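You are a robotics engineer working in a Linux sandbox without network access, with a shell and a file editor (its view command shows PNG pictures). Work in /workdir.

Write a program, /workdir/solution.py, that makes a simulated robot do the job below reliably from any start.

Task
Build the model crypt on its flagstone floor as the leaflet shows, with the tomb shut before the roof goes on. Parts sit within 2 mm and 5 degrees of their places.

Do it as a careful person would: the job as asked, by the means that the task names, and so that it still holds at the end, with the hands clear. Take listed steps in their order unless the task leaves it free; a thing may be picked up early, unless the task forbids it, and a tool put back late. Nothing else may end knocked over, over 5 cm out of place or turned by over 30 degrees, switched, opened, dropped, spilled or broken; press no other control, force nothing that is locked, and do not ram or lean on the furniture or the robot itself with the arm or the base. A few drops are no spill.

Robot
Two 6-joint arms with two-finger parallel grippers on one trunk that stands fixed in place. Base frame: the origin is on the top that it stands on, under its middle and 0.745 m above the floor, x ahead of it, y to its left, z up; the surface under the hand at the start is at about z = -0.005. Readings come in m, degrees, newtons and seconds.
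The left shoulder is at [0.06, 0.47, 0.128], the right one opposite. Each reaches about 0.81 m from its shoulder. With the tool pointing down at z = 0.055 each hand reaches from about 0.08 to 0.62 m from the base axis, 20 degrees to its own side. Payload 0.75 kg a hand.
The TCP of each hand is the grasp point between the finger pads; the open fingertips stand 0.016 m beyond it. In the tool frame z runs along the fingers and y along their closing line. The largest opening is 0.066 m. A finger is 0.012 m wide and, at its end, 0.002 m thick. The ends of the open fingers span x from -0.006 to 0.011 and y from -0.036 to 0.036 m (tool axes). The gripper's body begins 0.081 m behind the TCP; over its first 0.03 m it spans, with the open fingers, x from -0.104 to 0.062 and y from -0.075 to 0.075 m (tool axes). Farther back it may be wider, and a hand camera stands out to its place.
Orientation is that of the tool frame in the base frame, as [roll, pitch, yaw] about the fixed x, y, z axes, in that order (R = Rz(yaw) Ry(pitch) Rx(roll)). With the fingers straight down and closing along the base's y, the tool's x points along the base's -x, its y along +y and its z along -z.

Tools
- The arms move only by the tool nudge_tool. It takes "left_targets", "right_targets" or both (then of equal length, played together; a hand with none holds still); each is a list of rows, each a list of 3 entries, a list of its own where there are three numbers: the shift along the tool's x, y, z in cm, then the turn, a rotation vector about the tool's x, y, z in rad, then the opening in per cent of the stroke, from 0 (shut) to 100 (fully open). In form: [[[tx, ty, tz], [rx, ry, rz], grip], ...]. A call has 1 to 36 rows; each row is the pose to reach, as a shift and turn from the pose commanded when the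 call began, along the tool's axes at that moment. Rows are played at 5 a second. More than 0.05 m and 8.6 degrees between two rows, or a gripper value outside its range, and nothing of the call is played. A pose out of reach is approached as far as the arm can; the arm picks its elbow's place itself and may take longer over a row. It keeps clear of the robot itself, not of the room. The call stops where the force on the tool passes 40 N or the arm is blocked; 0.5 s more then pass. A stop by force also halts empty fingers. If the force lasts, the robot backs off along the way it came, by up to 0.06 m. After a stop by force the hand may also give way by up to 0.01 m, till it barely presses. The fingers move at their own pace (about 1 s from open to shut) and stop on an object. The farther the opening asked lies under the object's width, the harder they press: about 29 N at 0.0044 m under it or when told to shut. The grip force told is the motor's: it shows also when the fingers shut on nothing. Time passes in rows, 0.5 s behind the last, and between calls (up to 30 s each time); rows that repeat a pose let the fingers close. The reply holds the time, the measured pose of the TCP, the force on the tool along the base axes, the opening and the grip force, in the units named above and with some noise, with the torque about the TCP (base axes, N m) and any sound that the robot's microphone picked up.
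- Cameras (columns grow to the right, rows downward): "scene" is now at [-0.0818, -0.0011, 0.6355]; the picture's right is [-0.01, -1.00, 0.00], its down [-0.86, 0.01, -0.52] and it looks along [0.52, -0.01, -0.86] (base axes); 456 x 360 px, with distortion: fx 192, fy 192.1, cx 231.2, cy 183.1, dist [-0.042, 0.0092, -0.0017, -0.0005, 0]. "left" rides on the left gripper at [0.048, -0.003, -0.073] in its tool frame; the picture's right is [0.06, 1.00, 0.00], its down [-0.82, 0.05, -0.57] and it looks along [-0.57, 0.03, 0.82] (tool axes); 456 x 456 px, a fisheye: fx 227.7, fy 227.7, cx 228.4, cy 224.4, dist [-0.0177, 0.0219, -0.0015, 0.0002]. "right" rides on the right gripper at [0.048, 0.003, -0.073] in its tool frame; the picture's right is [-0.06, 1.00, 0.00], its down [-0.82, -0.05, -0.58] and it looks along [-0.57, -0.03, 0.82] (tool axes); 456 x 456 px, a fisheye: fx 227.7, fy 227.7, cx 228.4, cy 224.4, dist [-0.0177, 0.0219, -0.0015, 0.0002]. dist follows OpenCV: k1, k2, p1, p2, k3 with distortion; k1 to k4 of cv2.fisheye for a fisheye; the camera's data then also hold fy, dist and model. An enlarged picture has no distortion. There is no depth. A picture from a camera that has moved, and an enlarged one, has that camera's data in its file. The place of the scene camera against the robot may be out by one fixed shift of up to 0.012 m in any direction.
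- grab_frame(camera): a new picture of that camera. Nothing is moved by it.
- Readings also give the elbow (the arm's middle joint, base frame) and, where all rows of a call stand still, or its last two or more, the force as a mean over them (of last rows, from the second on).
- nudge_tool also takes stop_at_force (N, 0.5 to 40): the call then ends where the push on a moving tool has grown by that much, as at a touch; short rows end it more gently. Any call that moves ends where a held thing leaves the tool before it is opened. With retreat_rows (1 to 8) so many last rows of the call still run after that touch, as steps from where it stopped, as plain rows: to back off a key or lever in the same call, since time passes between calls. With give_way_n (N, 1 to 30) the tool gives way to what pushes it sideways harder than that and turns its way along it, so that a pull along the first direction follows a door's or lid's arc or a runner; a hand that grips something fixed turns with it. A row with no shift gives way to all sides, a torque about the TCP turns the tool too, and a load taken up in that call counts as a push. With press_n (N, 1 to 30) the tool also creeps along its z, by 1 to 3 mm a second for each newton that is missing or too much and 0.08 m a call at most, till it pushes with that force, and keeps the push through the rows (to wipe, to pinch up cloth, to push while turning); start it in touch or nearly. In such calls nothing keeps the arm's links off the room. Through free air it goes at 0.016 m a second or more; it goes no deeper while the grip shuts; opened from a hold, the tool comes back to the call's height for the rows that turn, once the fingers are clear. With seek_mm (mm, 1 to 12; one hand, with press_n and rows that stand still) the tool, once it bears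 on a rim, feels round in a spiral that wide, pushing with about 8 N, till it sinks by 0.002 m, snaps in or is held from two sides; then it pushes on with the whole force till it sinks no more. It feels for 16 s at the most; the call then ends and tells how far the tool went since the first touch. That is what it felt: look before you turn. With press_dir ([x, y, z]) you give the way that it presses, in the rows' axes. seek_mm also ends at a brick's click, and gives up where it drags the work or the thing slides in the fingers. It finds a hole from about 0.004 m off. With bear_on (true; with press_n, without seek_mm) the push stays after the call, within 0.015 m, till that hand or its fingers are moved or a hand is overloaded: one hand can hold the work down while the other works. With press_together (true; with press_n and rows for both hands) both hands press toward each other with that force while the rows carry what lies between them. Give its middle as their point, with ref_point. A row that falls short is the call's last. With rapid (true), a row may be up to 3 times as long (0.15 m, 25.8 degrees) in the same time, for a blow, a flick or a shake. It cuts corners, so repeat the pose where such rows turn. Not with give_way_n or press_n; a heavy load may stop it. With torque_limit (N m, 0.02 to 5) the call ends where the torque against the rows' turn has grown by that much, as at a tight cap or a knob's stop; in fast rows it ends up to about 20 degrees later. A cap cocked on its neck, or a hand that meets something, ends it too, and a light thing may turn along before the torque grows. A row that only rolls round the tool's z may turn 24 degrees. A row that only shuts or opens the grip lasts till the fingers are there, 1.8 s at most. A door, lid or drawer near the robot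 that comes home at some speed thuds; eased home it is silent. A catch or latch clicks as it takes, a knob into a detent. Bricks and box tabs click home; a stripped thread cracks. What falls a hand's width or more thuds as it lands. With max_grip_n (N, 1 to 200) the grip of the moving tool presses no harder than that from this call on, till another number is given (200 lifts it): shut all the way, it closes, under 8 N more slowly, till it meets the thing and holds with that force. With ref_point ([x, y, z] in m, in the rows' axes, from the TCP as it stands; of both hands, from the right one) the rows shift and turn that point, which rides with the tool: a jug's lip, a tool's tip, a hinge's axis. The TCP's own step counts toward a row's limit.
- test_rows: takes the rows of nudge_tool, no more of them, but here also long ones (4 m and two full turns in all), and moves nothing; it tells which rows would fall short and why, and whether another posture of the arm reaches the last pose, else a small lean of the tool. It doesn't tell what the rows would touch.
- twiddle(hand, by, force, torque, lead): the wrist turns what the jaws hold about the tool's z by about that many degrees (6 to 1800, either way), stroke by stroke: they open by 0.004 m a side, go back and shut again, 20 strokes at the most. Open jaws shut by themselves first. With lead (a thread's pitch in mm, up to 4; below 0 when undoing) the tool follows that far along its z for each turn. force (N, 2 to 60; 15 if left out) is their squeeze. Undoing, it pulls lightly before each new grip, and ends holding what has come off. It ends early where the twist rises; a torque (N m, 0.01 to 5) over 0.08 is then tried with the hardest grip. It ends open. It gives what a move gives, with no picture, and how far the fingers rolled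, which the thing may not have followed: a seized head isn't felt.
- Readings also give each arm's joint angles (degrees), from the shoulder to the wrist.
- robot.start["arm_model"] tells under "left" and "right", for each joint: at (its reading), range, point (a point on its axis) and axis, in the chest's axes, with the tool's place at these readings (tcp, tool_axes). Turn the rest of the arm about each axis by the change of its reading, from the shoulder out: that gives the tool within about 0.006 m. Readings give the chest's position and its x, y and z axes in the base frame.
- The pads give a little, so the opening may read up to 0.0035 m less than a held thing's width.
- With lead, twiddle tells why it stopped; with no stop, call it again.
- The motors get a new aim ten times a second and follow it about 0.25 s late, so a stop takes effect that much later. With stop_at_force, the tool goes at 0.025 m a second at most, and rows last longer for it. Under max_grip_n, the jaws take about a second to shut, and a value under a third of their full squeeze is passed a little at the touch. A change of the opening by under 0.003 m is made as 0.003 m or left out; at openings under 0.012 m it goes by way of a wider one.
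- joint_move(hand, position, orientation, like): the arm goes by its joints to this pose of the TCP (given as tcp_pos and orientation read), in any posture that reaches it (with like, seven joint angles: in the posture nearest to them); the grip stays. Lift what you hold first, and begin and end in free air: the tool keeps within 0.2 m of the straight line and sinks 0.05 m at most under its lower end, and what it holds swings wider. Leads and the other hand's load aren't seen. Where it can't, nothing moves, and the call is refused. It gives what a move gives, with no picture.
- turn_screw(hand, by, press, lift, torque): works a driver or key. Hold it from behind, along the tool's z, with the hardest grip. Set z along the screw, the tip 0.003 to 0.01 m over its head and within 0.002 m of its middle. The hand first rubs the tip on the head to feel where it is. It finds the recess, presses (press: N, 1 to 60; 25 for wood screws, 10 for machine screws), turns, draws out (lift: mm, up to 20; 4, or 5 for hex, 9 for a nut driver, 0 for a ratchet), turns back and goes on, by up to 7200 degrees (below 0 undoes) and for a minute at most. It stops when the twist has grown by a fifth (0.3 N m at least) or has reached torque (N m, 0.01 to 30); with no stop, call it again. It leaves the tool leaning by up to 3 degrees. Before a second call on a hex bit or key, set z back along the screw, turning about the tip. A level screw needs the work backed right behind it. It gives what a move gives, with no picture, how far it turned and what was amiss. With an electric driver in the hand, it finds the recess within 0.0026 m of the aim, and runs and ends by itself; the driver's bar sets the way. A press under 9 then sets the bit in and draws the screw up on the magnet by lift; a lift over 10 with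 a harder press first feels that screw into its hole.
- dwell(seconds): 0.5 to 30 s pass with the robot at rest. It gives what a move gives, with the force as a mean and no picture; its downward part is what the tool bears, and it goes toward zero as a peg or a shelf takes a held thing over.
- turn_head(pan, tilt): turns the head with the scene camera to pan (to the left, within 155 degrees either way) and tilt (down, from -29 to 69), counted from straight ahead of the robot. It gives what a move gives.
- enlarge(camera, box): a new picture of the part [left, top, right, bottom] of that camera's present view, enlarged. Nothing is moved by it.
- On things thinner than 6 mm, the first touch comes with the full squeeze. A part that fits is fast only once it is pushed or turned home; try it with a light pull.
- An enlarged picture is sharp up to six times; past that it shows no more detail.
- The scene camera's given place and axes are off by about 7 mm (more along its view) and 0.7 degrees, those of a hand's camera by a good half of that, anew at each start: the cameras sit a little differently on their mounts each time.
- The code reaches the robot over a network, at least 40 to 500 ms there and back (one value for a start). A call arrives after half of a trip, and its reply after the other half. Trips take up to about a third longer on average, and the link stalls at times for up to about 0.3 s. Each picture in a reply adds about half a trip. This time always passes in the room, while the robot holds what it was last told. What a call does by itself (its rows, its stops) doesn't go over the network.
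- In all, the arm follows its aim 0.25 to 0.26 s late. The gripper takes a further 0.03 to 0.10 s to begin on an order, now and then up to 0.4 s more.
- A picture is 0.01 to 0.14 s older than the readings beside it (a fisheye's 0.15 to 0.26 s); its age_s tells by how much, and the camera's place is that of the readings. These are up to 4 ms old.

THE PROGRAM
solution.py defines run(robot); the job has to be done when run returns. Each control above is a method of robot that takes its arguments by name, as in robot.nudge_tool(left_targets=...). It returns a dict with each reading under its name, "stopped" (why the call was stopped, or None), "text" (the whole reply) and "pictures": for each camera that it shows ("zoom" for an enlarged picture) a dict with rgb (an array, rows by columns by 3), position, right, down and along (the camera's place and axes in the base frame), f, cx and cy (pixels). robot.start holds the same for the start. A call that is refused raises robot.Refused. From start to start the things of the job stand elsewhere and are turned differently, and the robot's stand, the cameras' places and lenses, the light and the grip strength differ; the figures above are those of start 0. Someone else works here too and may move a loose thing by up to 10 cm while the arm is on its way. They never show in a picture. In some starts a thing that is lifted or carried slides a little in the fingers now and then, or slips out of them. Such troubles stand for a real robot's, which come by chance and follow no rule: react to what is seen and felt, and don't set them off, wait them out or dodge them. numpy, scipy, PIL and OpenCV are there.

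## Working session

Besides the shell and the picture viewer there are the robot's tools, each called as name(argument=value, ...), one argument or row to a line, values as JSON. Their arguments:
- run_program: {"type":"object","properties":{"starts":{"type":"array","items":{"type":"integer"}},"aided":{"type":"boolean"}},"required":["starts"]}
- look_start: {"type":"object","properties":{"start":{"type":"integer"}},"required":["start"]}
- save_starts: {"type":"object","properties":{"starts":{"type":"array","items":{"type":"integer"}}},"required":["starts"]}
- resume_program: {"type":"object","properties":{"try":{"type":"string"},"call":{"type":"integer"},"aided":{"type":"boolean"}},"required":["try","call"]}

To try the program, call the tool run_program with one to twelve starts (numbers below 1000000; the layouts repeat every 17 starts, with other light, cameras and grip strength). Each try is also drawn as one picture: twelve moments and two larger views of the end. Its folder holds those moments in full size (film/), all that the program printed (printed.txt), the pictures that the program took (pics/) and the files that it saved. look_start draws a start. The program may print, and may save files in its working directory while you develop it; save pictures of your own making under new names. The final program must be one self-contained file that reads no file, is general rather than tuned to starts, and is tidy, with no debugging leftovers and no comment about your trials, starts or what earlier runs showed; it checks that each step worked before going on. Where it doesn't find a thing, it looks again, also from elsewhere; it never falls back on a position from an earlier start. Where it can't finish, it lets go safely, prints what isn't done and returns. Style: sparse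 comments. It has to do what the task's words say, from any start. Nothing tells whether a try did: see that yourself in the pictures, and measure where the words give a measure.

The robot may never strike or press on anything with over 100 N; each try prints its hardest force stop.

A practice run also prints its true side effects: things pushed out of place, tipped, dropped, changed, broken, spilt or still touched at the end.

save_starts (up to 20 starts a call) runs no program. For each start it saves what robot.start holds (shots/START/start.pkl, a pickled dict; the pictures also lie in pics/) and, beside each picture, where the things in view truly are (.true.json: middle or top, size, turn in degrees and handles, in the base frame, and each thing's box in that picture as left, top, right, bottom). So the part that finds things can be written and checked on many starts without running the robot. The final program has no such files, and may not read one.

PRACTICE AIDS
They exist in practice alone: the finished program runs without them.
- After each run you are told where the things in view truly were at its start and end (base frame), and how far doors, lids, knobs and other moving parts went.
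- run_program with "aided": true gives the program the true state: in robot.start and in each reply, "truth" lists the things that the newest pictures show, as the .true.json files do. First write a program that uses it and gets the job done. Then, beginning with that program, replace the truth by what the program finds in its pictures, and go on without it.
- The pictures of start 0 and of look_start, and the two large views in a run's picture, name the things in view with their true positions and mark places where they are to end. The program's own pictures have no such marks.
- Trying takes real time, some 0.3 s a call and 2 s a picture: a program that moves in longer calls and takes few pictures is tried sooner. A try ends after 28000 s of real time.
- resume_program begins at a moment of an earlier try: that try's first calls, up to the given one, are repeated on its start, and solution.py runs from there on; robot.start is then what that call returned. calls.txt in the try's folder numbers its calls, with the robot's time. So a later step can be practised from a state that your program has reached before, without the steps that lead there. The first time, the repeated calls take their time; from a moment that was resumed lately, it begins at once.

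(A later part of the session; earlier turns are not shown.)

```bash
cd /workdir && cat src/a_geom.py src/b_view.py src/e_fit.py
```

```text
import itertools
import math

import cv2
import numpy as np
from scipy.optimize import linear_sum_assignment
from scipy.spatial.transform import Rotation

MM = 1e-3
DEG = math.pi / 180
EX, EY, EZ = np.eye(3)


# ---------------------------------------------------------------- geometry

def rot(v):
    return cv2.Rodrigues(np.asarray(v, float))[0]


def rotvec(R):
    w = np.array([R[2, 1] - R[1, 2], R[0, 2] - R[2, 0], R[1, 0] - R[0, 1]]) / 2
    s, c = math.sqrt(w @ w), (R[0, 0] + R[1, 1] + R[2, 2] - 1) / 2
    if c < -0.99:
        return Rotation.from_matrix(R).as_rotvec()
    return w * (math.atan2(s, c) / s) if s > 1e-12 else w


def rx(a):
    c, s = math.cos(a), math.sin(a)
    return np.array([[1, 0, 0], [0, c, -s], [0, s, c]])


def ry(a):
    c, s = math.cos(a), math.sin(a)
    return np.array([[c, 0, s], [0, 1, 0], [-s, 0, c]])


def rz(a):
    c, s = math.cos(a), math.sin(a)
    return np.array([[c, -s, 0], [s, c, 0], [0, 0, 1]])


def pose(p=(0, 0, 0), R=None):
    T = np.eye(4)
    T[:3, 3] = p
    if R is not None:
        T[:3, :3] = R
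    return T


def inv(T):
    return pose(-T[:3, :3].T @ T[:3, 3], T[:3, :3].T)


def apply(T, pts):
    return np.asarray(pts) @ T[:3, :3].T + T[:3, 3]


def norm(v):
    return np.sqrt(np.einsum("...i,...i", v, v))


def unit(v):
    return np.asarray(v) / np.maximum(norm(v), 1e-12)[..., None]


def shifted(T, d):
    return T + pose(d) - np.eye(4)


def moved(T, d):
    """T shifted by d[:3] and turned about its own origin by d[3:], both in outer axes."""
    return pose(T[:3, 3] + d[:3], rot(d[3:]) @ T[:3, :3])


def delta(A, B):
    """The d for which moved(A, d) is B."""
    return np.r_[B[:3, 3] - A[:3, 3], rotvec(B[:3, :3] @ A[:3, :3].T)]


def blend(A, B, t):
    return moved(A, t * delta(A, B))


def wrap(a):
    return (a + math.pi) % (2 * math.pi) - math.pi


def yaw_of(T):
    return math.atan2(T[1, 0], T[0, 0])


# ---------------------------------------------------------------- kinematics

SHOULDER = {"left": np.array([0.06, 0.47, 0.128]), "right": np.array([0.06, -0.47, 0.128])}
UPPER, FORE, HAND = math.hypot(0.05955, 0.3), 0.3, 0.1997
CRANK = math.atan2(0.05955, 0.3)
LIMITS = np.array([[-150, -95, 20, -170, 12, -172], [150, 68, 172, 170, 124, 172]]) * DEG


def chain(side, q):
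    """Elbow, wrist and tool pose at the six joint angles q."""
    R = rz(q[0])
    elbow = SHOULDER[side] + UPPER * (R @ ry(q[1] + CRANK))[:, 2]
    R = R @ ry(q[1] + q[2])
    wrist = elbow + FORE * R[:, 2]
    R = R @ rz(q[3]) @ ry(q[4]) @ rz(q[5])
    return elbow, wrist, pose(wrist + HAND * R[:, 2], R)


def fk(side, q):
    return chain(side, q)[2]


def ik(side, T):
    """The joint angles for one tool pose or many. Out of reach, the arm stretches toward the pose."""
    w = T[..., :3, 3] - HAND * T[..., :3, 2] - SHOULDER[side]
    x, y, z = np.moveaxis(w, -1, 0)
    c = np.clip((norm(w) ** 2 - UPPER ** 2 - FORE ** 2) / (2 * UPPER * FORE), -1, math.cos(11 * DEG))
    bend, waist = np.arccos(c), np.arctan2(y, x)
    slope = bend + np.arctan2(np.hypot(x, y), z) - np.arctan2(FORE * np.sin(bend), UPPER + FORE * c)
    across = np.stack([-np.sin(waist), np.cos(waist), 0 * waist], -1)
    fore = np.stack([np.sin(slope) * np.cos(waist), np.sin(slope) * np.sin(waist), np.cos(slope)], -1)
    M = np.stack([np.cross(across, fore), across, fore], -2) @ T[..., :3, :3]
    return np.stack([waist, slope - bend - CRANK, bend + CRANK, np.arctan2(M[..., 1, 2], M[..., 0, 2]),
                     np.arccos(np.clip(M[..., 2, 2], -1, 1)), np.arctan2(M[..., 2, 1], -M[..., 2, 0])], -1)


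def jacobian(side, q):
    elbow, wrist, T = chain(side, q)
    across = rz(q[0])[:, 1]
    fore = rz(q[0]) @ ry(q[1] + q[2])
    axes = np.array([EZ, across, across, fore[:, 2], (fore @ rz(q[3]))[:, 1], T[:3, 2]])
    points = np.array([SHOULDER[side], SHOULDER[side], elbow, wrist, wrist, wrist])
    return np.c_[np.cross(axes, T[:3, 3] - points), axes].T


# ---------------------------------------------------------------- pictures

class View:
    """An undistorted picture and the pose T of its camera."""

    def __init__(self, picture):
        self.rgb = np.ascontiguousarray(picture["rgb"])
        self.f, self.c = picture["f"], np.array([picture["cx"], picture["cy"]])
        u, _, vt = np.linalg.svd(np.c_[picture["right"], picture["down"], picture["along"]])
        self.T = pose(picture["position"], u @ vt)
        self.size = np.array(self.rgb.shape[1::-1])
        self.soft = cv2.GaussianBlur(self.rgb.astype(np.float32), (0, 0), 0.6)
        self.grain = 1 + 0.7 * float(np.percentile(norm(self.soft[2::5, ::5] - self.soft[:-2:5, ::5]), 30))

    def project(self, pts):
        p = (pts - self.T[:3, 3]) @ self.T[:3, :3]
        return self.c + self.f * p[..., :2] / np.maximum(p[..., 2:], 1e-3)

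    def rays(self, uv):
        d = (np.asarray(uv, float) - self.c) / self.f
        return np.concatenate([d, np.ones_like(d[..., :1])], -1) @ self.T[:3, :3].T

    def on_level(self, uv, z):
        d = self.rays(uv)
        return self.T[:3, 3] + d * (z - self.T[2, 3]) / d[..., 2:]

    def holds(self, uv, margin=2):
        return np.all((uv > margin) & (uv < self.size - 1 - margin), -1)


def sample(image, uv):
    flat = np.ascontiguousarray(uv, np.float32).reshape(-1, 2)
    n = len(flat)
    grid = np.pad(flat, ((0, -n % 512 if n else 512), (0, 0))).reshape(-1, 512, 2)
    out = cv2.remap(image, grid, None, cv2.INTER_LINEAR, borderMode=cv2.BORDER_REPLICATE)
    return out.reshape(-1, *image.shape[2:])[:n].reshape(uv.shape[:-1] + image.shape[2:])


def stitch(tiles):
    """One picture from enlargements that were taken from the same camera pose."""
    f = float(np.median([t["f"] for t in tiles]))
    spans = np.array([[(np.array(p) - (t["cx"], t["cy"])) * f / t["f"] for p in ((0, 0), t["rgb"].shape[1::-1])]
                      for t in tiles])
    low = np.floor(spans[:, 0].min(0))
    size = tuple(int(n) for n in spans[:, 1].max(0) - low)
    total = np.zeros(size[::-1] + (4,), np.float32)
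    for t, span in zip(tiles, spans):
        ramps = [np.clip(np.minimum(np.arange(n), np.arange(n)[::-1]) - 1, 0, 8) for n in t["rgb"].shape[:2]]
        weight = np.outer(*ramps)[..., None].astype(np.float32)
        M = np.c_[np.eye(2) * f / t["f"], span[0] - low]
        total += cv2.warpAffine(np.concatenate([t["rgb"] * weight, weight], 2), M, size)
    for reach, weight in ((5, 1e-2), (15, 1e-4), (61, 1e-6)):
        total += weight * cv2.GaussianBlur(total, (reach, reach), 0)
    total += 1e-8 * total.mean((0, 1))
    rgb = (total[..., :3] / total[..., 3:]).round().astype(np.uint8)
    return dict(tiles[0], rgb=rgb, f=f, cx=-low[0], cy=-low[1])


# ---------------------------------------------------------------- fitting shapes to edges

def spread(shift, turn, axes=None):
    """Square root of a pose covariance, from deviations in mm and degrees along the given axes."""
    axes = np.eye(3) if axes is None else axes
    return np.kron(np.eye(2), axes) * np.r_[np.ones(3) * shift * MM, np.ones(3) * turn * DEG]


def carried(L, arm):
    """The spread L of a rigid motion, taken at a point that lies arm away."""
    return np.r_[L[:3] + np.cross(L[3:].T, arm).T, L[3:]]


def root(C):
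    w, v = np.linalg.eigh(C)
    return v * np.sqrt(np.maximum(w, 0))


def covered(eye, pts, cover):
    """Which points are hidden by the cover, a list of shapes with their poses and margins."""
    hidden = np.zeros(len(pts), bool)
    if len(pts):
        axis = unit(pts.mean(0) - eye)
        cone = math.acos(min((unit(pts - eye) @ axis).min(), 1))
        for shape, T, grow in cover:
            d = apply(T, shape.middle) - eye
            far = math.sqrt(d @ d)
            if d @ axis > far * math.cos(cone + math.asin(min(1.1 * shape.radius / far, 1))):
                hidden |= shape.hides((eye - T[:3, 3]) @ T[:3, :3], (pts - T[:3, 3]) @ T[:3, :3], grow)
    return hidden


class Edges:
    """The edges that a picture shows across the visible marks of a shape at the pose T."""

    def __init__(self, view, shape, T, reach, cover=(), count=500):
        eye = view.T[:3, 3]
        pixel = norm(apply(T, shape.middle) - eye) / view.f
        m = shape.seen(apply(inv(T), eye), max(3 * pixel, shape.radius / 60))
        pts = apply(T, m[:, :3])
        uv = view.project(pts)
        along = view.project(pts + m[:, 3:6] @ T[:3, :3].T * pixel) - uv
        keep = view.holds(uv, 3) & ((pts - eye) @ view.T[:3, 2] > 0.02) & (norm(along) > 0.12)
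        keep[keep] = ~covered(eye, pts[keep], cover)
        self.share = keep.sum() / max(len(m), 1)
        keep = thinned(np.flatnonzero(keep), count)
        self.n, self.reach = len(keep), reach
        self.marks, self.uv, pts, along = m[keep], uv[keep], pts[keep], along[keep]
        self.weight, along = np.minimum(norm(along), 1), unit(along)
        self.normal = np.c_[-along[:, 1], along[:, 0]]
        p = (pts - eye) @ view.T[:3, :3]
        g = np.c_[self.normal, -np.sum(self.normal * p[:, :2], 1) / p[:, 2]] * view.f / p[:, 2:] @ view.T[:3, :3].T
        self.J = np.c_[g, np.cross(pts - T[:3, 3], g)]
        dark = np.sign(np.sum(g * (self.marks[:, 12:15] @ T[:3, :3].T), 1))

        s = np.arange(-reach - 2, reach + 3)
        grid = self.uv[:, None, None] + s[:, None] * self.normal[:, None, None]
        rows = sample(view.soft, grid + np.array([-1.5, 0, 1.5])[:, None, None] * along[:, None, None])
        profile = rows.mean(1)
        slope = (profile[:, 2:] - profile[:, :-2]) / 2
        power = norm(slope)
        lengthwise = norm(rows[:, 2, 2:-2] - rows[:, 0, 2:-2]) / 3
        a, b, c = power[:, :-2], power[:, 1:-1], power[:, 2:]
        peak = (b > a) & (b >= c) & (slope[:, 1:-1].sum(2) * dark[:, None] <= 0)
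        faint = view.grain + profile[:, 2:-2].mean(2) / 80
        strength = peak * b ** 2 / (b ** 2 + faint ** 2 + 3 * lengthwise ** 2) * (0.7 + 0.3 * b / (b + 15))
        halo = cv2.dilate(np.ascontiguousarray(b), np.ones((1, 9))) if self.n else b
        strength *= np.minimum(1, 4 * b / (halo + 1e-6))
        where = s[2:-2] + (a - c) / np.minimum(2 * (a - 2 * b + c), -1e-6) * peak
        best = np.argsort(-strength, 1)[:, :3 + reach // 3]
        self.at, self.strength = np.take_along_axis(where, best, 1), np.take_along_axis(strength, best, 1)

    def support(self, d, blur):
        return self.strength * np.exp(-0.5 * ((self.at - (self.J @ d)[:, None]) / blur) ** 2)

    def scores(self, D, blur):
        s = np.arange(-2 * self.reach - 1, 2 * self.reach + 2, dtype=np.float32) / 2
        table = (self.strength[..., None] * np.exp(-0.5 * ((self.at[..., None] - s) / blur) ** 2)).max(1)
        table[:, [0, -1]] = 0
        column = np.clip(2 * (self.J @ D) + len(s) // 2 + 0.5, 0, len(s) - 1).astype(int)
        return self.weight @ np.take_along_axis(table, column, 1)

    def equations(self, d, blur):
        w = self.support(d, blur)
        total = w.sum(1)
        aim = (w * self.at).sum(1) / (total + 1e-9)
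        JW = self.J.T * self.weight * total / (total + 0.25)
        return JW @ self.J, JW @ aim


class Fit:
    """The pose near T, within the spread L, at which a shape's edges lie best on those of the pictures.

    sights lists pairs of a view and what covers it. score is the share of the visible edges that was found.
    """

    def __init__(self, shape, T, L, sights, search=True):
        self.T, self.score, self.n, self.share, self.L = T, 0.0, 0, 0.0, L
        x = np.zeros(L.shape[1])
        rng = np.random.default_rng(0)

        def gather(reach, count):
            found = [Edges(view, shape, moved(T, L @ x), reach, cover, count) for view, cover in sights]
            return [e for e in found if e.n >= 8]

        def settle(y, blurs):
            for blur in blurs:
                H, b = map(sum, zip(*[e.equations(L @ (y - x), blur) for e in found]))
                H, b = L.T @ H @ L / (2 * blur) ** 2, L.T @ b / (2 * blur) ** 2
                y = np.linalg.solve(H + np.eye(len(x)), b + H @ x)
            return y, H + np.eye(len(x))

        def merit(y):
            return sum(e.weight @ e.support(L @ (y - x), 1.0).max(1) for e in found) / total - 0.004 * y @ y

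        found = gather(4, 300)
        width = np.eye(len(x))
        for _ in range(2 * search):
            if not found:
                return
            doubt = max(np.percentile(norm(e.J @ L @ width), 85) for e in found)
            if doubt < 1.2:
                break
            found = gather(int(min(3 * doubt + 3, 60)), 300)
            total = sum(e.weight.sum() for e in found)
            Y = x[:, None] + 1.2 * width @ rng.normal(size=(len(x), 1200))
            Y[:, 0] = x
            metric = sum((e.J @ L).T @ (e.J @ L) for e in found) / sum(e.n for e in found)
            for blur in np.geomspace(np.clip(doubt / 3, 1.5, 5), 1.2, 4):
                value = sum(e.scores(L @ (Y - x[:, None]), blur) for e in found) / total - 0.004 * np.sum(Y * Y, 0)
                Y = Y[:, np.argsort(-value)[:300]]
                Z, elite = Y.T @ root(metric), []
                free = np.ones(len(Z), bool)
                while free.any() and len(elite) < 20:
                    elite.append(np.argmax(free))
                    free &= norm(Z - Z[elite[-1]]) > 0.8 * blur
                top = Y[:, elite]
                jitter = root(np.linalg.inv(4 * np.eye(len(x)) + metric * 3 / blur ** 2))
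                Y = np.c_[top, np.repeat(top, 30, 1) + jitter @ rng.normal(size=(len(x), 30 * len(elite)))]
            x = max((settle(y, (2, 1.5, 1.2, 1))[0] for y in top.T[:8]), key=merit)
            width = root(np.linalg.inv(np.eye(len(x)) + metric * 40 / doubt ** 2))
        for blurs in ((2, 1.5, 1.2, 1), (1, 0.8, 0.7, 0.7)):
            found = gather(5, 700)
            if not found:
                return
            y, H = settle(x, blurs)
            total = sum(e.weight.sum() for e in found)
            self.hits = found[0].support(L @ (y - x), 1.0).max(1)
            score, x = merit(y) + 0.004 * y @ y, y
        self.T, self.score, self.strain = moved(T, L @ x), score, math.sqrt(x @ x)
        self.n, self.share = sum(e.n for e in found), max(e.share for e in found)
        self.L = L @ root(np.linalg.inv(H))
        self.edges = found[0]
```

```bash
cd /workdir && cat src/g_arm.py src/h_plan.py src/z_dev.py
```

```text
# ---------------------------------------------------------------- arms

STROKE = 0.066


class Trouble(Exception):
    """A step did not work out."""


def pixels(lens, T, pts):
    """Where the points show in the whole picture of the camera that stands at T."""
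    p = apply(inv(T), pts)
    radius = np.maximum(norm(p[:, :2]), 1e-9)
    angle = np.arctan2(radius, p[:, 2])
    r = angle if lens["model"] == "fisheye" else np.tan(np.minimum(angle, 1.1))
    r = r * (1 + lens["dist"][0] * r ** 2 + lens["dist"][1] * r ** 4)
    return p[:, :2] * (lens["f"] * r / radius)[:, None] + (lens["cx"], lens["cy"])


def enlarge(robot, camera, lens, middle, share):
    size = np.array(lens["rgb"].shape[1::-1])
    low = np.clip(middle - size * share / 2, 0, size * (1 - share))
    box = [int(round(n)) for n in np.r_[low, low + size * share]]
    return robot.enlarge(camera=camera, box=box)["pictures"]["zoom"]


class Arm:
    """One arm, with its calibration (base shift, joint offsets, camera mount) and its joints' friction."""

    PRIOR = np.r_[[10 * MM] * 3, np.array([0.15, 0.15, 0.6, 1.2, 1.2, 1.2, 2.5, 2, 2.2]) * DEG,
                  [3.5 * MM] * 3, [0.3 * DEG] * 3, np.array([0.6, 0.6, 0.3, 0.3]) * DEG]

    def __init__(self, robot, side):
        self.robot, self.side = robot, side
        self.lens = robot.start["pictures"][side]
        self.fix, self.doubt, self.sightings = np.zeros(len(self.PRIOR)), np.diag(self.PRIOR), []
        self.learnt = np.zeros((2, 6))
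        self.aim, self.opening, self.tips = None, STROKE, np.eye(4)
        self.held, self.hold = None, None
        self.read(robot.start)
        self.mount = inv(fk(side, self.q)) @ View(self.lens).T

    def read(self, reply):
        R = Rotation.from_euler("xyz", reply[self.side + "_orientation"], degrees=True).as_matrix()
        sign = -1 if self.side == "left" else 1
        q = np.delete(reply[self.side + "_joint angles"], 2) * DEG * (sign, 1, 1, sign, 1, sign)
        weight = np.array([1e4] * 3 + [600] * 3)
        J = jacobian(self.side, q) * weight[:, None]
        miss = delta(fk(self.side, q), pose(reply[self.side + "_tcp_pos"], R)) * weight
        self.q = q + np.linalg.solve(J.T @ J + np.eye(6) * 600 ** 2, J.T @ miss)
        self.width, self.reply = reply[self.side + "_gripper_width"], reply

    # calibration

    def levers(self, q):
        """Measures of the weight that the shoulder, elbow, forearm and wrist bear."""
        elbow, wrist, T = chain(self.side, q)
        out = rz(q[0])[:, 0]
        near, far = (elbow - SHOULDER[self.side]) @ out, (wrist + 0.07 * T[:3, 2] - SHOULDER[self.side]) @ out
        return np.r_[far + 0.8 * near, far - near, np.cross(T[:3, 2], EZ) @ jacobian(self.side, q)[3:, 3:5]]

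    def offsets(self, q):
        return self.fix[6:12] + np.r_[0, self.fix[18:] * self.levers(q), 0]

    @property
    def base(self):
        return moved(np.eye(4), self.fix[:6])

    @property
    def eye(self):
        return moved(self.mount, self.fix[12:18])

    @property
    def T(self):
        return self.tool(self.q)

    def flange(self, q):
        return self.base @ fk(self.side, q + self.offsets(q))

    def tool(self, q):
        return self.flange(q) @ self.tips

    def joints(self, T):
        """The readings at which the fingers truly stand at T; for many poses, without the share of the load."""
        q = ik(self.side, inv(self.base) @ T @ inv(self.tips))
        return q - (self.fix[6:12] if q.ndim > 1 else self.offsets(q - self.fix[6:12]))

    def influence(self, q, point):
        """How each calibration value moves a point that rides with the camera."""
        T = self.flange(q)
        J = carried(jacobian(self.side, q + self.offsets(q)), point - T[:3, 3])
        mount = carried(np.kron(np.eye(2), T[:3, :3]), point - apply(T, self.eye[:3, 3]))
        return np.c_[carried(np.eye(6), point), J, mount, J[:, 1:5] * self.levers(q)]

    def uncertainty(self, point):
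        return np.c_[1.5 * self.influence(self.q, point) @ self.doubt, spread(0.5, 0.2)]

    def learn(self, view, seen, known, L):
        """Calibrates on a thing that stands at known and was seen at seen, with the spread L."""
        L = np.c_[L, spread(0.25, 0.08)]
        self.sightings.append((view.q, inv(view.T) @ seen, known, np.linalg.inv(root(L @ L.T))))
        for step in range(4):
            H, b = np.diag(self.PRIOR ** -2), -self.fix / self.PRIOR ** 2
            for q, relative, known, W in self.sightings:
                guess = self.flange(q) @ self.eye @ relative
                J, miss = W @ self.influence(q, guess[:3, 3]), W @ delta(guess, known)
                trust = 1 / (1 + miss @ miss / 25) if step else 1
                H, b = H + trust * J.T @ J, b + trust * J.T @ miss
            self.fix = self.fix + np.linalg.solve(H, b)
        self.doubt = root(np.linalg.inv(H))

    def look(self, pts):
        uv = pixels(self.lens, self.flange(self.q) @ self.eye, pts)
        share = np.clip(np.ptp(uv, axis=0).max() / len(self.lens["rgb"]), 1 / 6, 0.62)
        view = View(enlarge(self.robot, self.side, self.lens, (uv.min(0) + uv.max(0)) / 2, share))
        miss = delta(fk(self.side, self.q), view.T @ inv(self.mount))
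        self.q = view.q = self.q + np.linalg.lstsq(jacobian(self.side, self.q), miss, rcond=0.01)[0]
        view.T = self.flange(self.q) @ self.eye
        return view

    def find_tips(self):
        view = self.look(apply(self.T, [(0.01, -0.045, 0.02), (-0.01, 0.045, -0.01)]))
        fit = Fit(finger_shape(self.width), self.T, spread(2.5, 0.2), [(view, ())])
        note('tips', fit.score, (inv(self.T) @ fit.T)[:3, 3] / MM, self.fix[:18] / np.r_[U, [DEG] * 6, U])  #dev
        if fit.score > 0.5:
            self.tips = self.tips @ pose((inv(self.T) @ fit.T)[:3, 3])

    # motion

    def band(self, q):
        """How far each joint stands from its aim while it turns up (first row) or down (second row)."""
        shoulder, elbow = self.levers(q)[:2]
        return self.learnt + DEG * np.array([[-0.25, 0.1 + 0.6 * shoulder, 0.45 * elbow, -0.2, -0.04, -0.3],
                                             [0.25, 0.3 + 2.5 * shoulder, 0.2 + 2.7 * elbow, 0.2, 0.22, 0.3]])

    def send(self, aims, openings):
        if self.aim is None:
            self.anchor()
        for i in range(0, len(aims), 36):
            steps = [inv(fk(self.side, self.aim)) @ fk(self.side, a) for a in aims[i:i + 36]]
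            rows = [[(S[:3, 3] * 100).tolist(), rotvec(S[:3, :3]).tolist(), float(np.clip(100 * w / STROKE, 0, 100))]
                    for S, w in zip(steps, openings[i:])]
            self.read(self.robot.nudge_tool(**{self.side + "_targets": rows}))
            self.aim, self.opening = aims[i + len(rows) - 1], openings[i + len(rows) - 1]
            if self.reply["stopped"]:
                self.aim = None
                raise Trouble("the arm stopped: " + str(self.reply["stopped"]))

    def anchor(self):
        """Rows count from the commanded pose; this sets it to a known one at which the arm stays put."""
        aim = self.q - self.band(self.q).mean(0)
        T = fk(self.side, aim)
        angles = Rotation.from_matrix(T[:3, :3]).as_euler("xyz", degrees=True)
        self.read(self.robot.joint_move(hand=self.side, position=T[:3, 3].tolist(), orientation=angles.tolist(),
                                        like=list(self.reply[self.side + "_joint angles"])))
        self.aim = aim

    def follow(self, path, pace=0.03, opening=None, wait=0, rest=1):
        """Moves through the joint readings in path, by about pace per row, allowing for friction and sag."""
        start = self.q
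        knots = np.array([start] + list(path))
        steps = [jacobian(self.side, (a + b) / 2) @ (b - a) for a, b in zip(knots, knots[1:])]
        cost = np.r_[0, np.cumsum([max(norm(d[:3]) / pace, norm(d[3:]) / (6.5 * DEG), 1e-6) for d in steps])]
        cost += np.r_[0, np.cumsum(np.abs(np.diff(knots, axis=0)).max(1))] / (60 * DEG)
        at = np.linspace(0, cost[-1], math.ceil(cost[-1]) + 1)
        if len(at) > 3:
            at = np.r_[0, at[1] * 0.35, at[1:-1], at[-1] - at[1] * 0.3, at[-1]]
        qs = np.array([np.interp(at, cost, column) for column in knots.T]).T
        way, aims = np.zeros(6), []
        for a, b in zip(qs, qs[1:]):
            way = np.clip(way + (b - a) / (0.05 * DEG), -1, 1)
            low, high = self.band(b)
            aims.append(b - (low + high) / 2 + way * (high - low) / 2)
        aims = self.within_limits(aims) + aims[-1:] * rest
        aims = [self.aim] * wait + aims
        self.send(aims, [self.opening if opening is None else opening] * len(aims))
        return way * (np.abs(qs[-1] - qs[max(len(qs) - 4, 0)]) > 0.25 * DEG)

    def within_limits(self, aims):
        if self.aim is None:
            self.anchor()
        out = [self.aim]
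        for aim in aims:
            d = delta(fk(self.side, out[-1]), fk(self.side, aim))
            out += list(np.linspace(out[-1], aim, 2 + int(max(norm(d[:3]) / 0.046, norm(d[3:]) / (8 * DEG))))[1:])
        return out[1:]

    def travel(self, path, gain=0.12, **how):
        """A move through free air, from which the friction of the joints is learnt."""
        way = self.follow(path, **how)
        miss = np.clip(self.q - self.aim - self.band(self.q), -0.4 * DEG, 0.4 * DEG)
        self.learnt += gain * miss * [way > 0.9, way < -0.9]

    def line(self, A, B):
        steps = np.linspace(0, 1, 2 + int(norm(A[:3, 3] - B[:3, 3]) / 0.01))[1:]
        path = np.array([self.joints(blend(A, B, t)) for t in steps])
        low = self.joints(min(A, B, key=lambda T: T[2, 3]))
        return list(np.clip(low + wrap(path - low), *LIMITS))

    def grip(self, opening, rows=4):
        if self.aim is None:
            self.anchor()
        self.send([self.aim] * rows, [opening] * rows)


# ---------------------------------------------------------------- planning

MARGINS = np.array([0, 2, 4, 7, 12, 20])
TIERS = [(8 * MM, 2, 4, 0.0), (5 * MM, 1, 3, 0.7), (2.5 * MM, 0, 1, 3.0)]  # finger gap, margins of tips and hand, cost
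TIP = np.array([5.5, 0, 16]) * MM


def hand_points():
    """Points on the gripper: place, the side that they move to as it opens, whether they face outward."""
    rows = []
    for z, side, outer in itertools.product((16, 13, 10, 6, 1, -5, -12, -20, -29, -39, -49, -60, -71), SIDES, (0, 1)):
        low, high, y = (np.interp(z, (-49, -20, 16), values) for values in
                        ((-23, -12.5, 0.5), (23, 17.5, 10.5), (31, 18, 2) if outer else (6.5, 3.6, 0)))
        rows += [(x, side * y, z, side, outer) for x in np.linspace(low, high, 3)]
    for box in (((-25, 25), (-76, 76), (-111, -81)), ((-32, 32), (-50, 50), (-150, -111)), ((34, 63), (-18, 18), (-100, -59)),
                ((-104, -25), (-25, 25), (-140, -93)), ((-113, -104), (-25, 25), (-135, -108)),
                ((-35, 35), (-35, 35), (-235, -150))):
        grid = np.array(list(itertools.product(*[np.linspace(a, b, 2 + (b - a) // 19) for a, b in box])))
        rows += [(*p, 0, 0) for p in grid[np.any((grid == grid[0]) | (grid == grid[-1]), 1)]]
    return np.array(rows) * (MM, MM, MM, 1, 1)


HAND_POINTS = hand_points()


def grasps_of(kind):
    """The tool's poses in the thing's frame, their widths and their costs."""
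    found = []
    for (rank, (axis, point, width)), angle in itertools.product(enumerate(kind.holds), range(0, 360, 10)):
        R = np.c_[np.roll(axis, 1), axis, np.cross(np.roll(axis, 1), axis)] @ ry(angle * DEG)
        for depth, cost in ((3, 0), (-1, 0.7), (-5, 2)):
            G = pose(np.multiply(point, MM), R) @ pose(EZ * depth * MM - TIP)
            hand = HAND_POINTS[:, :3] + EY * HAND_POINTS[:, 3:4] * (width / 2 + 1.5) * MM
            pinched = apply(G, [TIP - 3.5 * MM * EZ])[0]
            if kind.shape.distance(apply(G, hand)).min() > 0 and np.all((kind.shape.low < pinched) & (pinched < kind.shape.high)):
                found.append((G, width * MM, cost + 0.4 * min(rank, 2)))
    return [np.array(column) for column in zip(*found)]


GRASPS = {kind: grasps_of(kind) for kind in PARTS}


class Terrain:
    """The height of everything on the bench in mm, widened by each of the margins."""

    LOW, SIZE = np.array([-0.25, -0.8, TABLE]), np.array([1050, 1600])

    def __init__(self, bench, without=()):
        solids = [apply(t.T, corners) for t in bench.things if t not in without for corners in t.shape.corners]
        solids += [corners + EZ * TABLE for corners in TRUNK.corners]
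        solids.append(apply(bench.mat, oblong(*2 * bench.mat_half, 0)))
        top = np.zeros(self.SIZE, np.uint8)
        for pts in sorted(solids, key=lambda p: p[:, 2].max()):
            cells = np.round((pts - self.LOW) / MM).astype(np.int32)
            cv2.fillConvexPoly(top, cv2.convexHull(cells[:, [1, 0]]), int(np.clip(cells[:, 2].max(), 0, 255)))
        discs = [cv2.getStructuringElement(cv2.MORPH_ELLIPSE, (2 * m + 1, 2 * m + 1)) for m in MARGINS]
        self.maps = np.array([cv2.dilate(top, disc) for disc in discs])

    def height(self, pts, margin):
        cells = np.clip(((pts[..., :2] - self.LOW[:2]) / MM + 0.5).astype(int), 0, self.SIZE - 1)
        top = self.maps[margin, cells[..., 0], cells[..., 1]]
        return TABLE + top * MM + 0.05 * (top == 255)

    def slack(self, poses, widths, tier):
        """How far the hand could sink from each pose before it comes too near to something."""
        gap, fine, coarse, _ = tier
        bulky = HAND_POINTS[:, 2] < -10 * MM
        apart = HAND_POINTS[:, 3] * (np.reshape(widths, (-1, 1)) / 2 + gap * HAND_POINTS[:, 4])
        pts = (HAND_POINTS[:, :3] + apart[..., None] * EY) @ poses[:, :3, :3].transpose(0, 2, 1) + poses[:, None, :3, 3]
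        room = pts[..., 2] - self.height(pts, np.where(bulky, coarse, fine))
        return (room - MM * np.where(bulky, MARGINS[coarse], MARGINS[fine] / 2)).min(1)

    def tiers(self, poses, widths):
        """For each pose the first tier at which the hand is clear, or one past the last."""
        tier = np.zeros(len(poses), int)
        for k, limits in enumerate(TIERS):
            which = np.flatnonzero(tier == k)
            tier[which] += self.slack(poses[which], widths[which], limits) < 0
        return tier

    def spots(self, radius):
        """Level, empty places between the arms, the roomiest first."""
        top = self.maps[0, ::4, ::4]
        step = cv2.morphologyEx(top, cv2.MORPH_GRADIENT, np.ones((3, 3)))
        level, room = (4 * MM * cv2.distanceTransform(mask.astype(np.uint8), cv2.DIST_L2, 5)
                       for mask in (step == 0, top < (MAT - TABLE) / MM + 2))
        xy = np.indices(top.shape).transpose(1, 2, 0) * 4 * MM + self.LOW[:2]
        worth = np.minimum(room, 0.09) + 0.04 - 0.1 * np.abs(xy[..., 1])
        worth *= (level > radius + 0.006) & (room > radius + 0.012) & np.all(np.abs(xy - (0.28, 0)) < (0.21, 0.33), -1)
        found = []
        while worth.max() > 0 and len(found) < 7:
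            cell = np.unravel_index(worth.argmax(), worth.shape)
            found.append(np.r_[xy[cell], TABLE + top[cell] * MM])
            worth *= norm(xy - xy[cell]) > 0.08
        return found


def strain(arm, poses):
    """The cost of an arm's posture at tool poses from which it must be able to rise."""
    low, high = arm.joints(poses), arm.joints(shifted(poses, 0.07 * EZ))
    room = np.minimum(np.minimum(low, high) - LIMITS[0], LIMITS[1] - np.maximum(low, high)) / DEG
    wrist = poses[:, :3, 3] - HAND * poses[:, :3, 2] - SHOULDER[arm.side]
    fine = (room.min(1) > 0) & (room[:, 2] > 6) & (np.abs(low - high).max(1) < 0.9) & (wrist[:, 2] > 0)
    cost = np.sum(np.maximum(1 - room / (5, 5, 27, 15, 8, 15), 0) ** 2 * (1, 1, 4, 1, 1, 1), 1)
    cost += 2 * np.maximum(1 - norm(wrist[:, :2]) / 0.2, 0) + 0.06 * (low[:, 5] ** 2 + low[:, 3] ** 2)
    return np.where(fine, cost, np.inf)


class Placement:
    """A thing at the pose T, and the cost of each grasp of it there by each arm."""

    def __init__(self, kind, T, arms, terrain, extra=0.0):
        G, widths, _ = GRASPS[kind]
        self.poses, self.extra = T @ kind.turns, extra
        tools = self.poses[:, None] @ G
        steep = (tools[..., 2, 2] < -0.3) & (np.abs(tools[..., 2, 1]) < (0.2 if kind.fold == ROUND else 0.6))
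        tools, widths = tools[steep], np.broadcast_to(widths, steep.shape)[steep]
        cost = np.array([strain(arm, tools) for arm in arms]) + 2.5 * (1 + tools[:, 2, 2]) ** 2 + 2 * np.abs(tools[:, 2, 1])
        near = np.isfinite(cost).any(0)
        cost[:, near] += np.array([tier[3] for tier in TIERS] + [np.inf])[terrain.tiers(tools[near], widths[near])]
        table = np.full((len(arms),) + steep.shape, np.inf)
        table[:, steep] = cost
        self.cost, self.turn = table.min(1), table.argmin(1)


class Leg:
    """The best way to carry a thing between two placements in one grasp."""

    def __init__(self, thing, arms, start, end):
        G, widths, costs = GRASPS[thing.kind]
        total = start.cost + costs + end.cost + end.extra
        a, k = np.unravel_index(total.argmin(), total.shape)
        self.thing, self.arm, self.G, self.width, self.cost = thing, arms[a], G[k], widths[k], total[a, k]
        self.start, self.end, self.goal = start.poses[start.turn[a, k]], end.poses[end.turn[a, k]], None


def stopovers(kind, arms, terrain):
    found = []
    for spot, (rank, R) in itertools.product(terrain.spots(kind.shape.radius), enumerate(kind.rests)):
        for yaw in np.arange(0, 360 / (kind.fold if abs(R[2, 2]) > 0.99 else 1), 30):
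            T = pose(R=rz(yaw * DEG) @ R)
            foot = np.r_[apply(T, kind.shape.middle)[:2], apply(T, kind.shape.vertices)[:, 2].min()]
            found.append(Placement(kind, shifted(T, spot - foot), arms, terrain, 2.5 + 1.5 * min(rank, 1)))
    return found


def first_leg(thing, arms, terrain, start, end):
    """The first leg of the cheapest way from start to end, by way of the table where that is better."""
    ends = [end]
    if Leg(thing, arms, start, end).cost > 3:
        ends += stopovers(thing.kind, arms, terrain)
        costs, extras = np.array([p.cost for p in ends]), np.array([p.extra for p in ends])
        onward = np.where(extras, np.inf, 0)
        for _ in range(3):
            best = (costs + onward[:, None, None]).min(0) + GRASPS[thing.kind][2]
            onward = np.minimum(onward, extras + (costs + best).min((1, 2)))
        for placement, value in zip(ends, onward):
            placement.extra = value
    legs = [Leg(thing, arms, start, placement) for placement in ends]
    leg = min(legs, key=lambda x: x.cost)
    return leg, leg is legs[0]


def next_leg(bench, arms, goals, setbacks=0):
    """Matches the loose parts to the goals of one step and picks the move to make first.

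    Setbacks vary the choice of grasp.
    """
    parts = [t for t in bench.things if not t.goal and t.name in [g.name for g in goals]]
    table, options = np.full((len(parts), len(goals)), 100.0), {}
    for i, thing in enumerate(parts):
        terrain = Terrain(bench, [thing])
        start = Placement(thing.kind, thing.T, arms, terrain)
        start.cost += min(setbacks, 4) * (np.random.default_rng(setbacks).random(start.cost.shape) > 0.25)
        for j, goal in enumerate(goals):
            if goal.name == thing.name:
                end = Placement(thing.kind, bench.floor.T @ goal.T, arms, terrain)
                far = norm(thing.T[:3, 3] - end.poses[0, :3, 3])
                table[i, j] = min(Leg(thing, arms, start, end).cost, 4.5) + far - 20 * (far < 0.03)
                options[i, j] = (terrain, start, end)

    def urgency(pair):
        in_the_way = np.all(np.abs(apply(inv(bench.floor.T), parts[pair[0]].middle)) < (0.11, 0.07, 1))
        return 50 * in_the_way + 3 * np.minimum(options[pair][2].cost, 5).mean() - 0.3 * table[pair]

    for i, j in sorted(filter(options.get, zip(*linear_sum_assignment(table))), key=urgency, reverse=True):
        leg, direct = first_leg(parts[i], arms, *options[i, j])
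        if np.isfinite(leg.cost):
            leg.goal = goals[j] if direct else None
            return leg
    raise Trouble("no way is found to the " + " or the ".join(sorted({goal.name for goal in goals})))


def route(arm, T, terrain):
    """Joint readings that lead up, across and down to the tool pose T, drawing the arm in where it has to."""
    load = apply(arm.hold, thinned(arm.held.shape.marks(6 * MM)[:, :3], 400)) if arm.held else TIP[None]
    start, tried = arm.T, []
    lowest = min(start[2, 3], T[2, 3]) if arm.held else 0.115
    for level, tuck in sorted(itertools.product(lowest + np.arange(0, 0.22, 0.015), (0, 10, 20, 35)),
                              key=lambda way: way[0] + way[1] / 150):
        a, b = (shifted(X, EZ * max(level - X[2, 3], 0)) for X in (start, T))
        up, down = arm.line(start, a), arm.line(T, b)[::-1] + arm.line(T, T)
        t = np.linspace(0, 1, 4 + int(np.abs((up[-1] - down[0]) * (3, 3, 2, 1, 1, 0.6)).max() / (5 * DEG)))[:, None]
        across = up[-1] + t * (down[0] - up[-1]) + (1 - (2 * t - 1) ** 4) * (0, -1, 1, 0, 0, 0) * tuck * DEG
        across = np.clip(across, *LIMITS)
        poses = np.array([arm.tool(q) for q in across])
        pts = load @ poses[:, :3, :3].transpose(0, 2, 1) + poses[:, None, :3, 3]
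        slack = min(terrain.slack(poses, arm.width if arm.held else STROKE, (0, 4, 4, 0))[1:-1].min(),
                    (pts[..., 2] - terrain.height(pts, 3)).min() - 8 * MM)
        tried.append((slack - 0.0002 * len(tried), up + list(across[1:-1]) + down))
        if slack > 6 * MM:
            return tried[-1][1]
    note('route is tight', max(x[0] for x in tried))  #dev
    return max(tried, key=lambda x: x[0])[1]


import pickle, time, os  #dev
np.set_printoptions(linewidth=220, suppress=True, precision=1)  #dev
U = np.r_[[MM] * 3, [DEG] * 3]  #dev
DEV = {'n': 0, 'b': None, 'cp': 0}  #dev
def clock():  #dev
    return max(a.reply['clock'] for a in DEV['b'].arms) if DEV['b'] else 0  #dev
def note(*a):  #dev
    print('%.0f' % clock(), *['%.2f' % x if isinstance(x, (float, np.floating)) else '[' + ' '.join('%.1f' % v for v in x) + ']' if isinstance(x, np.ndarray) else x for x in a], flush=True)  #dev
def keep(tag, view, b, arm, thing=None, T=None):  #dev
    DEV['n'] += 1  #dev
    pickle.dump(dict(tag=tag, view=dict(view.__dict__, soft=None), things=[(t.name, t.T, t is thing, bool(t.goal)) for t in b.bench.things], T=T, mat=(b.bench.mat, b.bench.mat_half), tool=arm and arm.T, width=arm and arm.width), open('k%03d.pkl' % DEV['n'], 'wb'))  #dev
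    return 'k%d' % DEV['n']  #dev
def checkpoint(b):  #dev
    arms = [{k: v for k, v in a.__dict__.items() if k not in ('robot', 'reply')} for a in b.arms]  #dev
    things = [(t.kind.name, t.name, t.T, t.L, GOALS.index(t.goal) if t.goal else None) for t in b.bench.things]  #dev
    pickle.dump((arms, things, dict(b.bench.__dict__, things=[]), b.lens), open('cp%07.1f.pkl' % clock(), 'wb'))  #dev
def resumed(b, robot, path=None):  #dev
    DEV['b'] = b  #dev
    if path or robot.start['clock'] > 1:  #dev
        arms, things, bench, b.lens = pickle.load(open(path or '/workdir/dev/resume.pkl', 'rb'))  #dev
        for a, d in zip(b.arms, arms): a.__dict__.update(d)  #dev
        b.bench.__dict__.update(bench)  #dev
        for kind, name, T, L, goal in things:  #dev
            t = Thing({k.name: k for k in PARTS + (FLOOR, LEAFLET, PILLAR_RACK, WALL_RACK)}[kind], T, L)  #dev
            t.name, t.shape, t.goal = name, WALL_SHAPES.get(name, t.shape), None if goal is None else GOALS[goal]  #dev
            b.bench.things.append(t)  #dev
    return b  #dev
```

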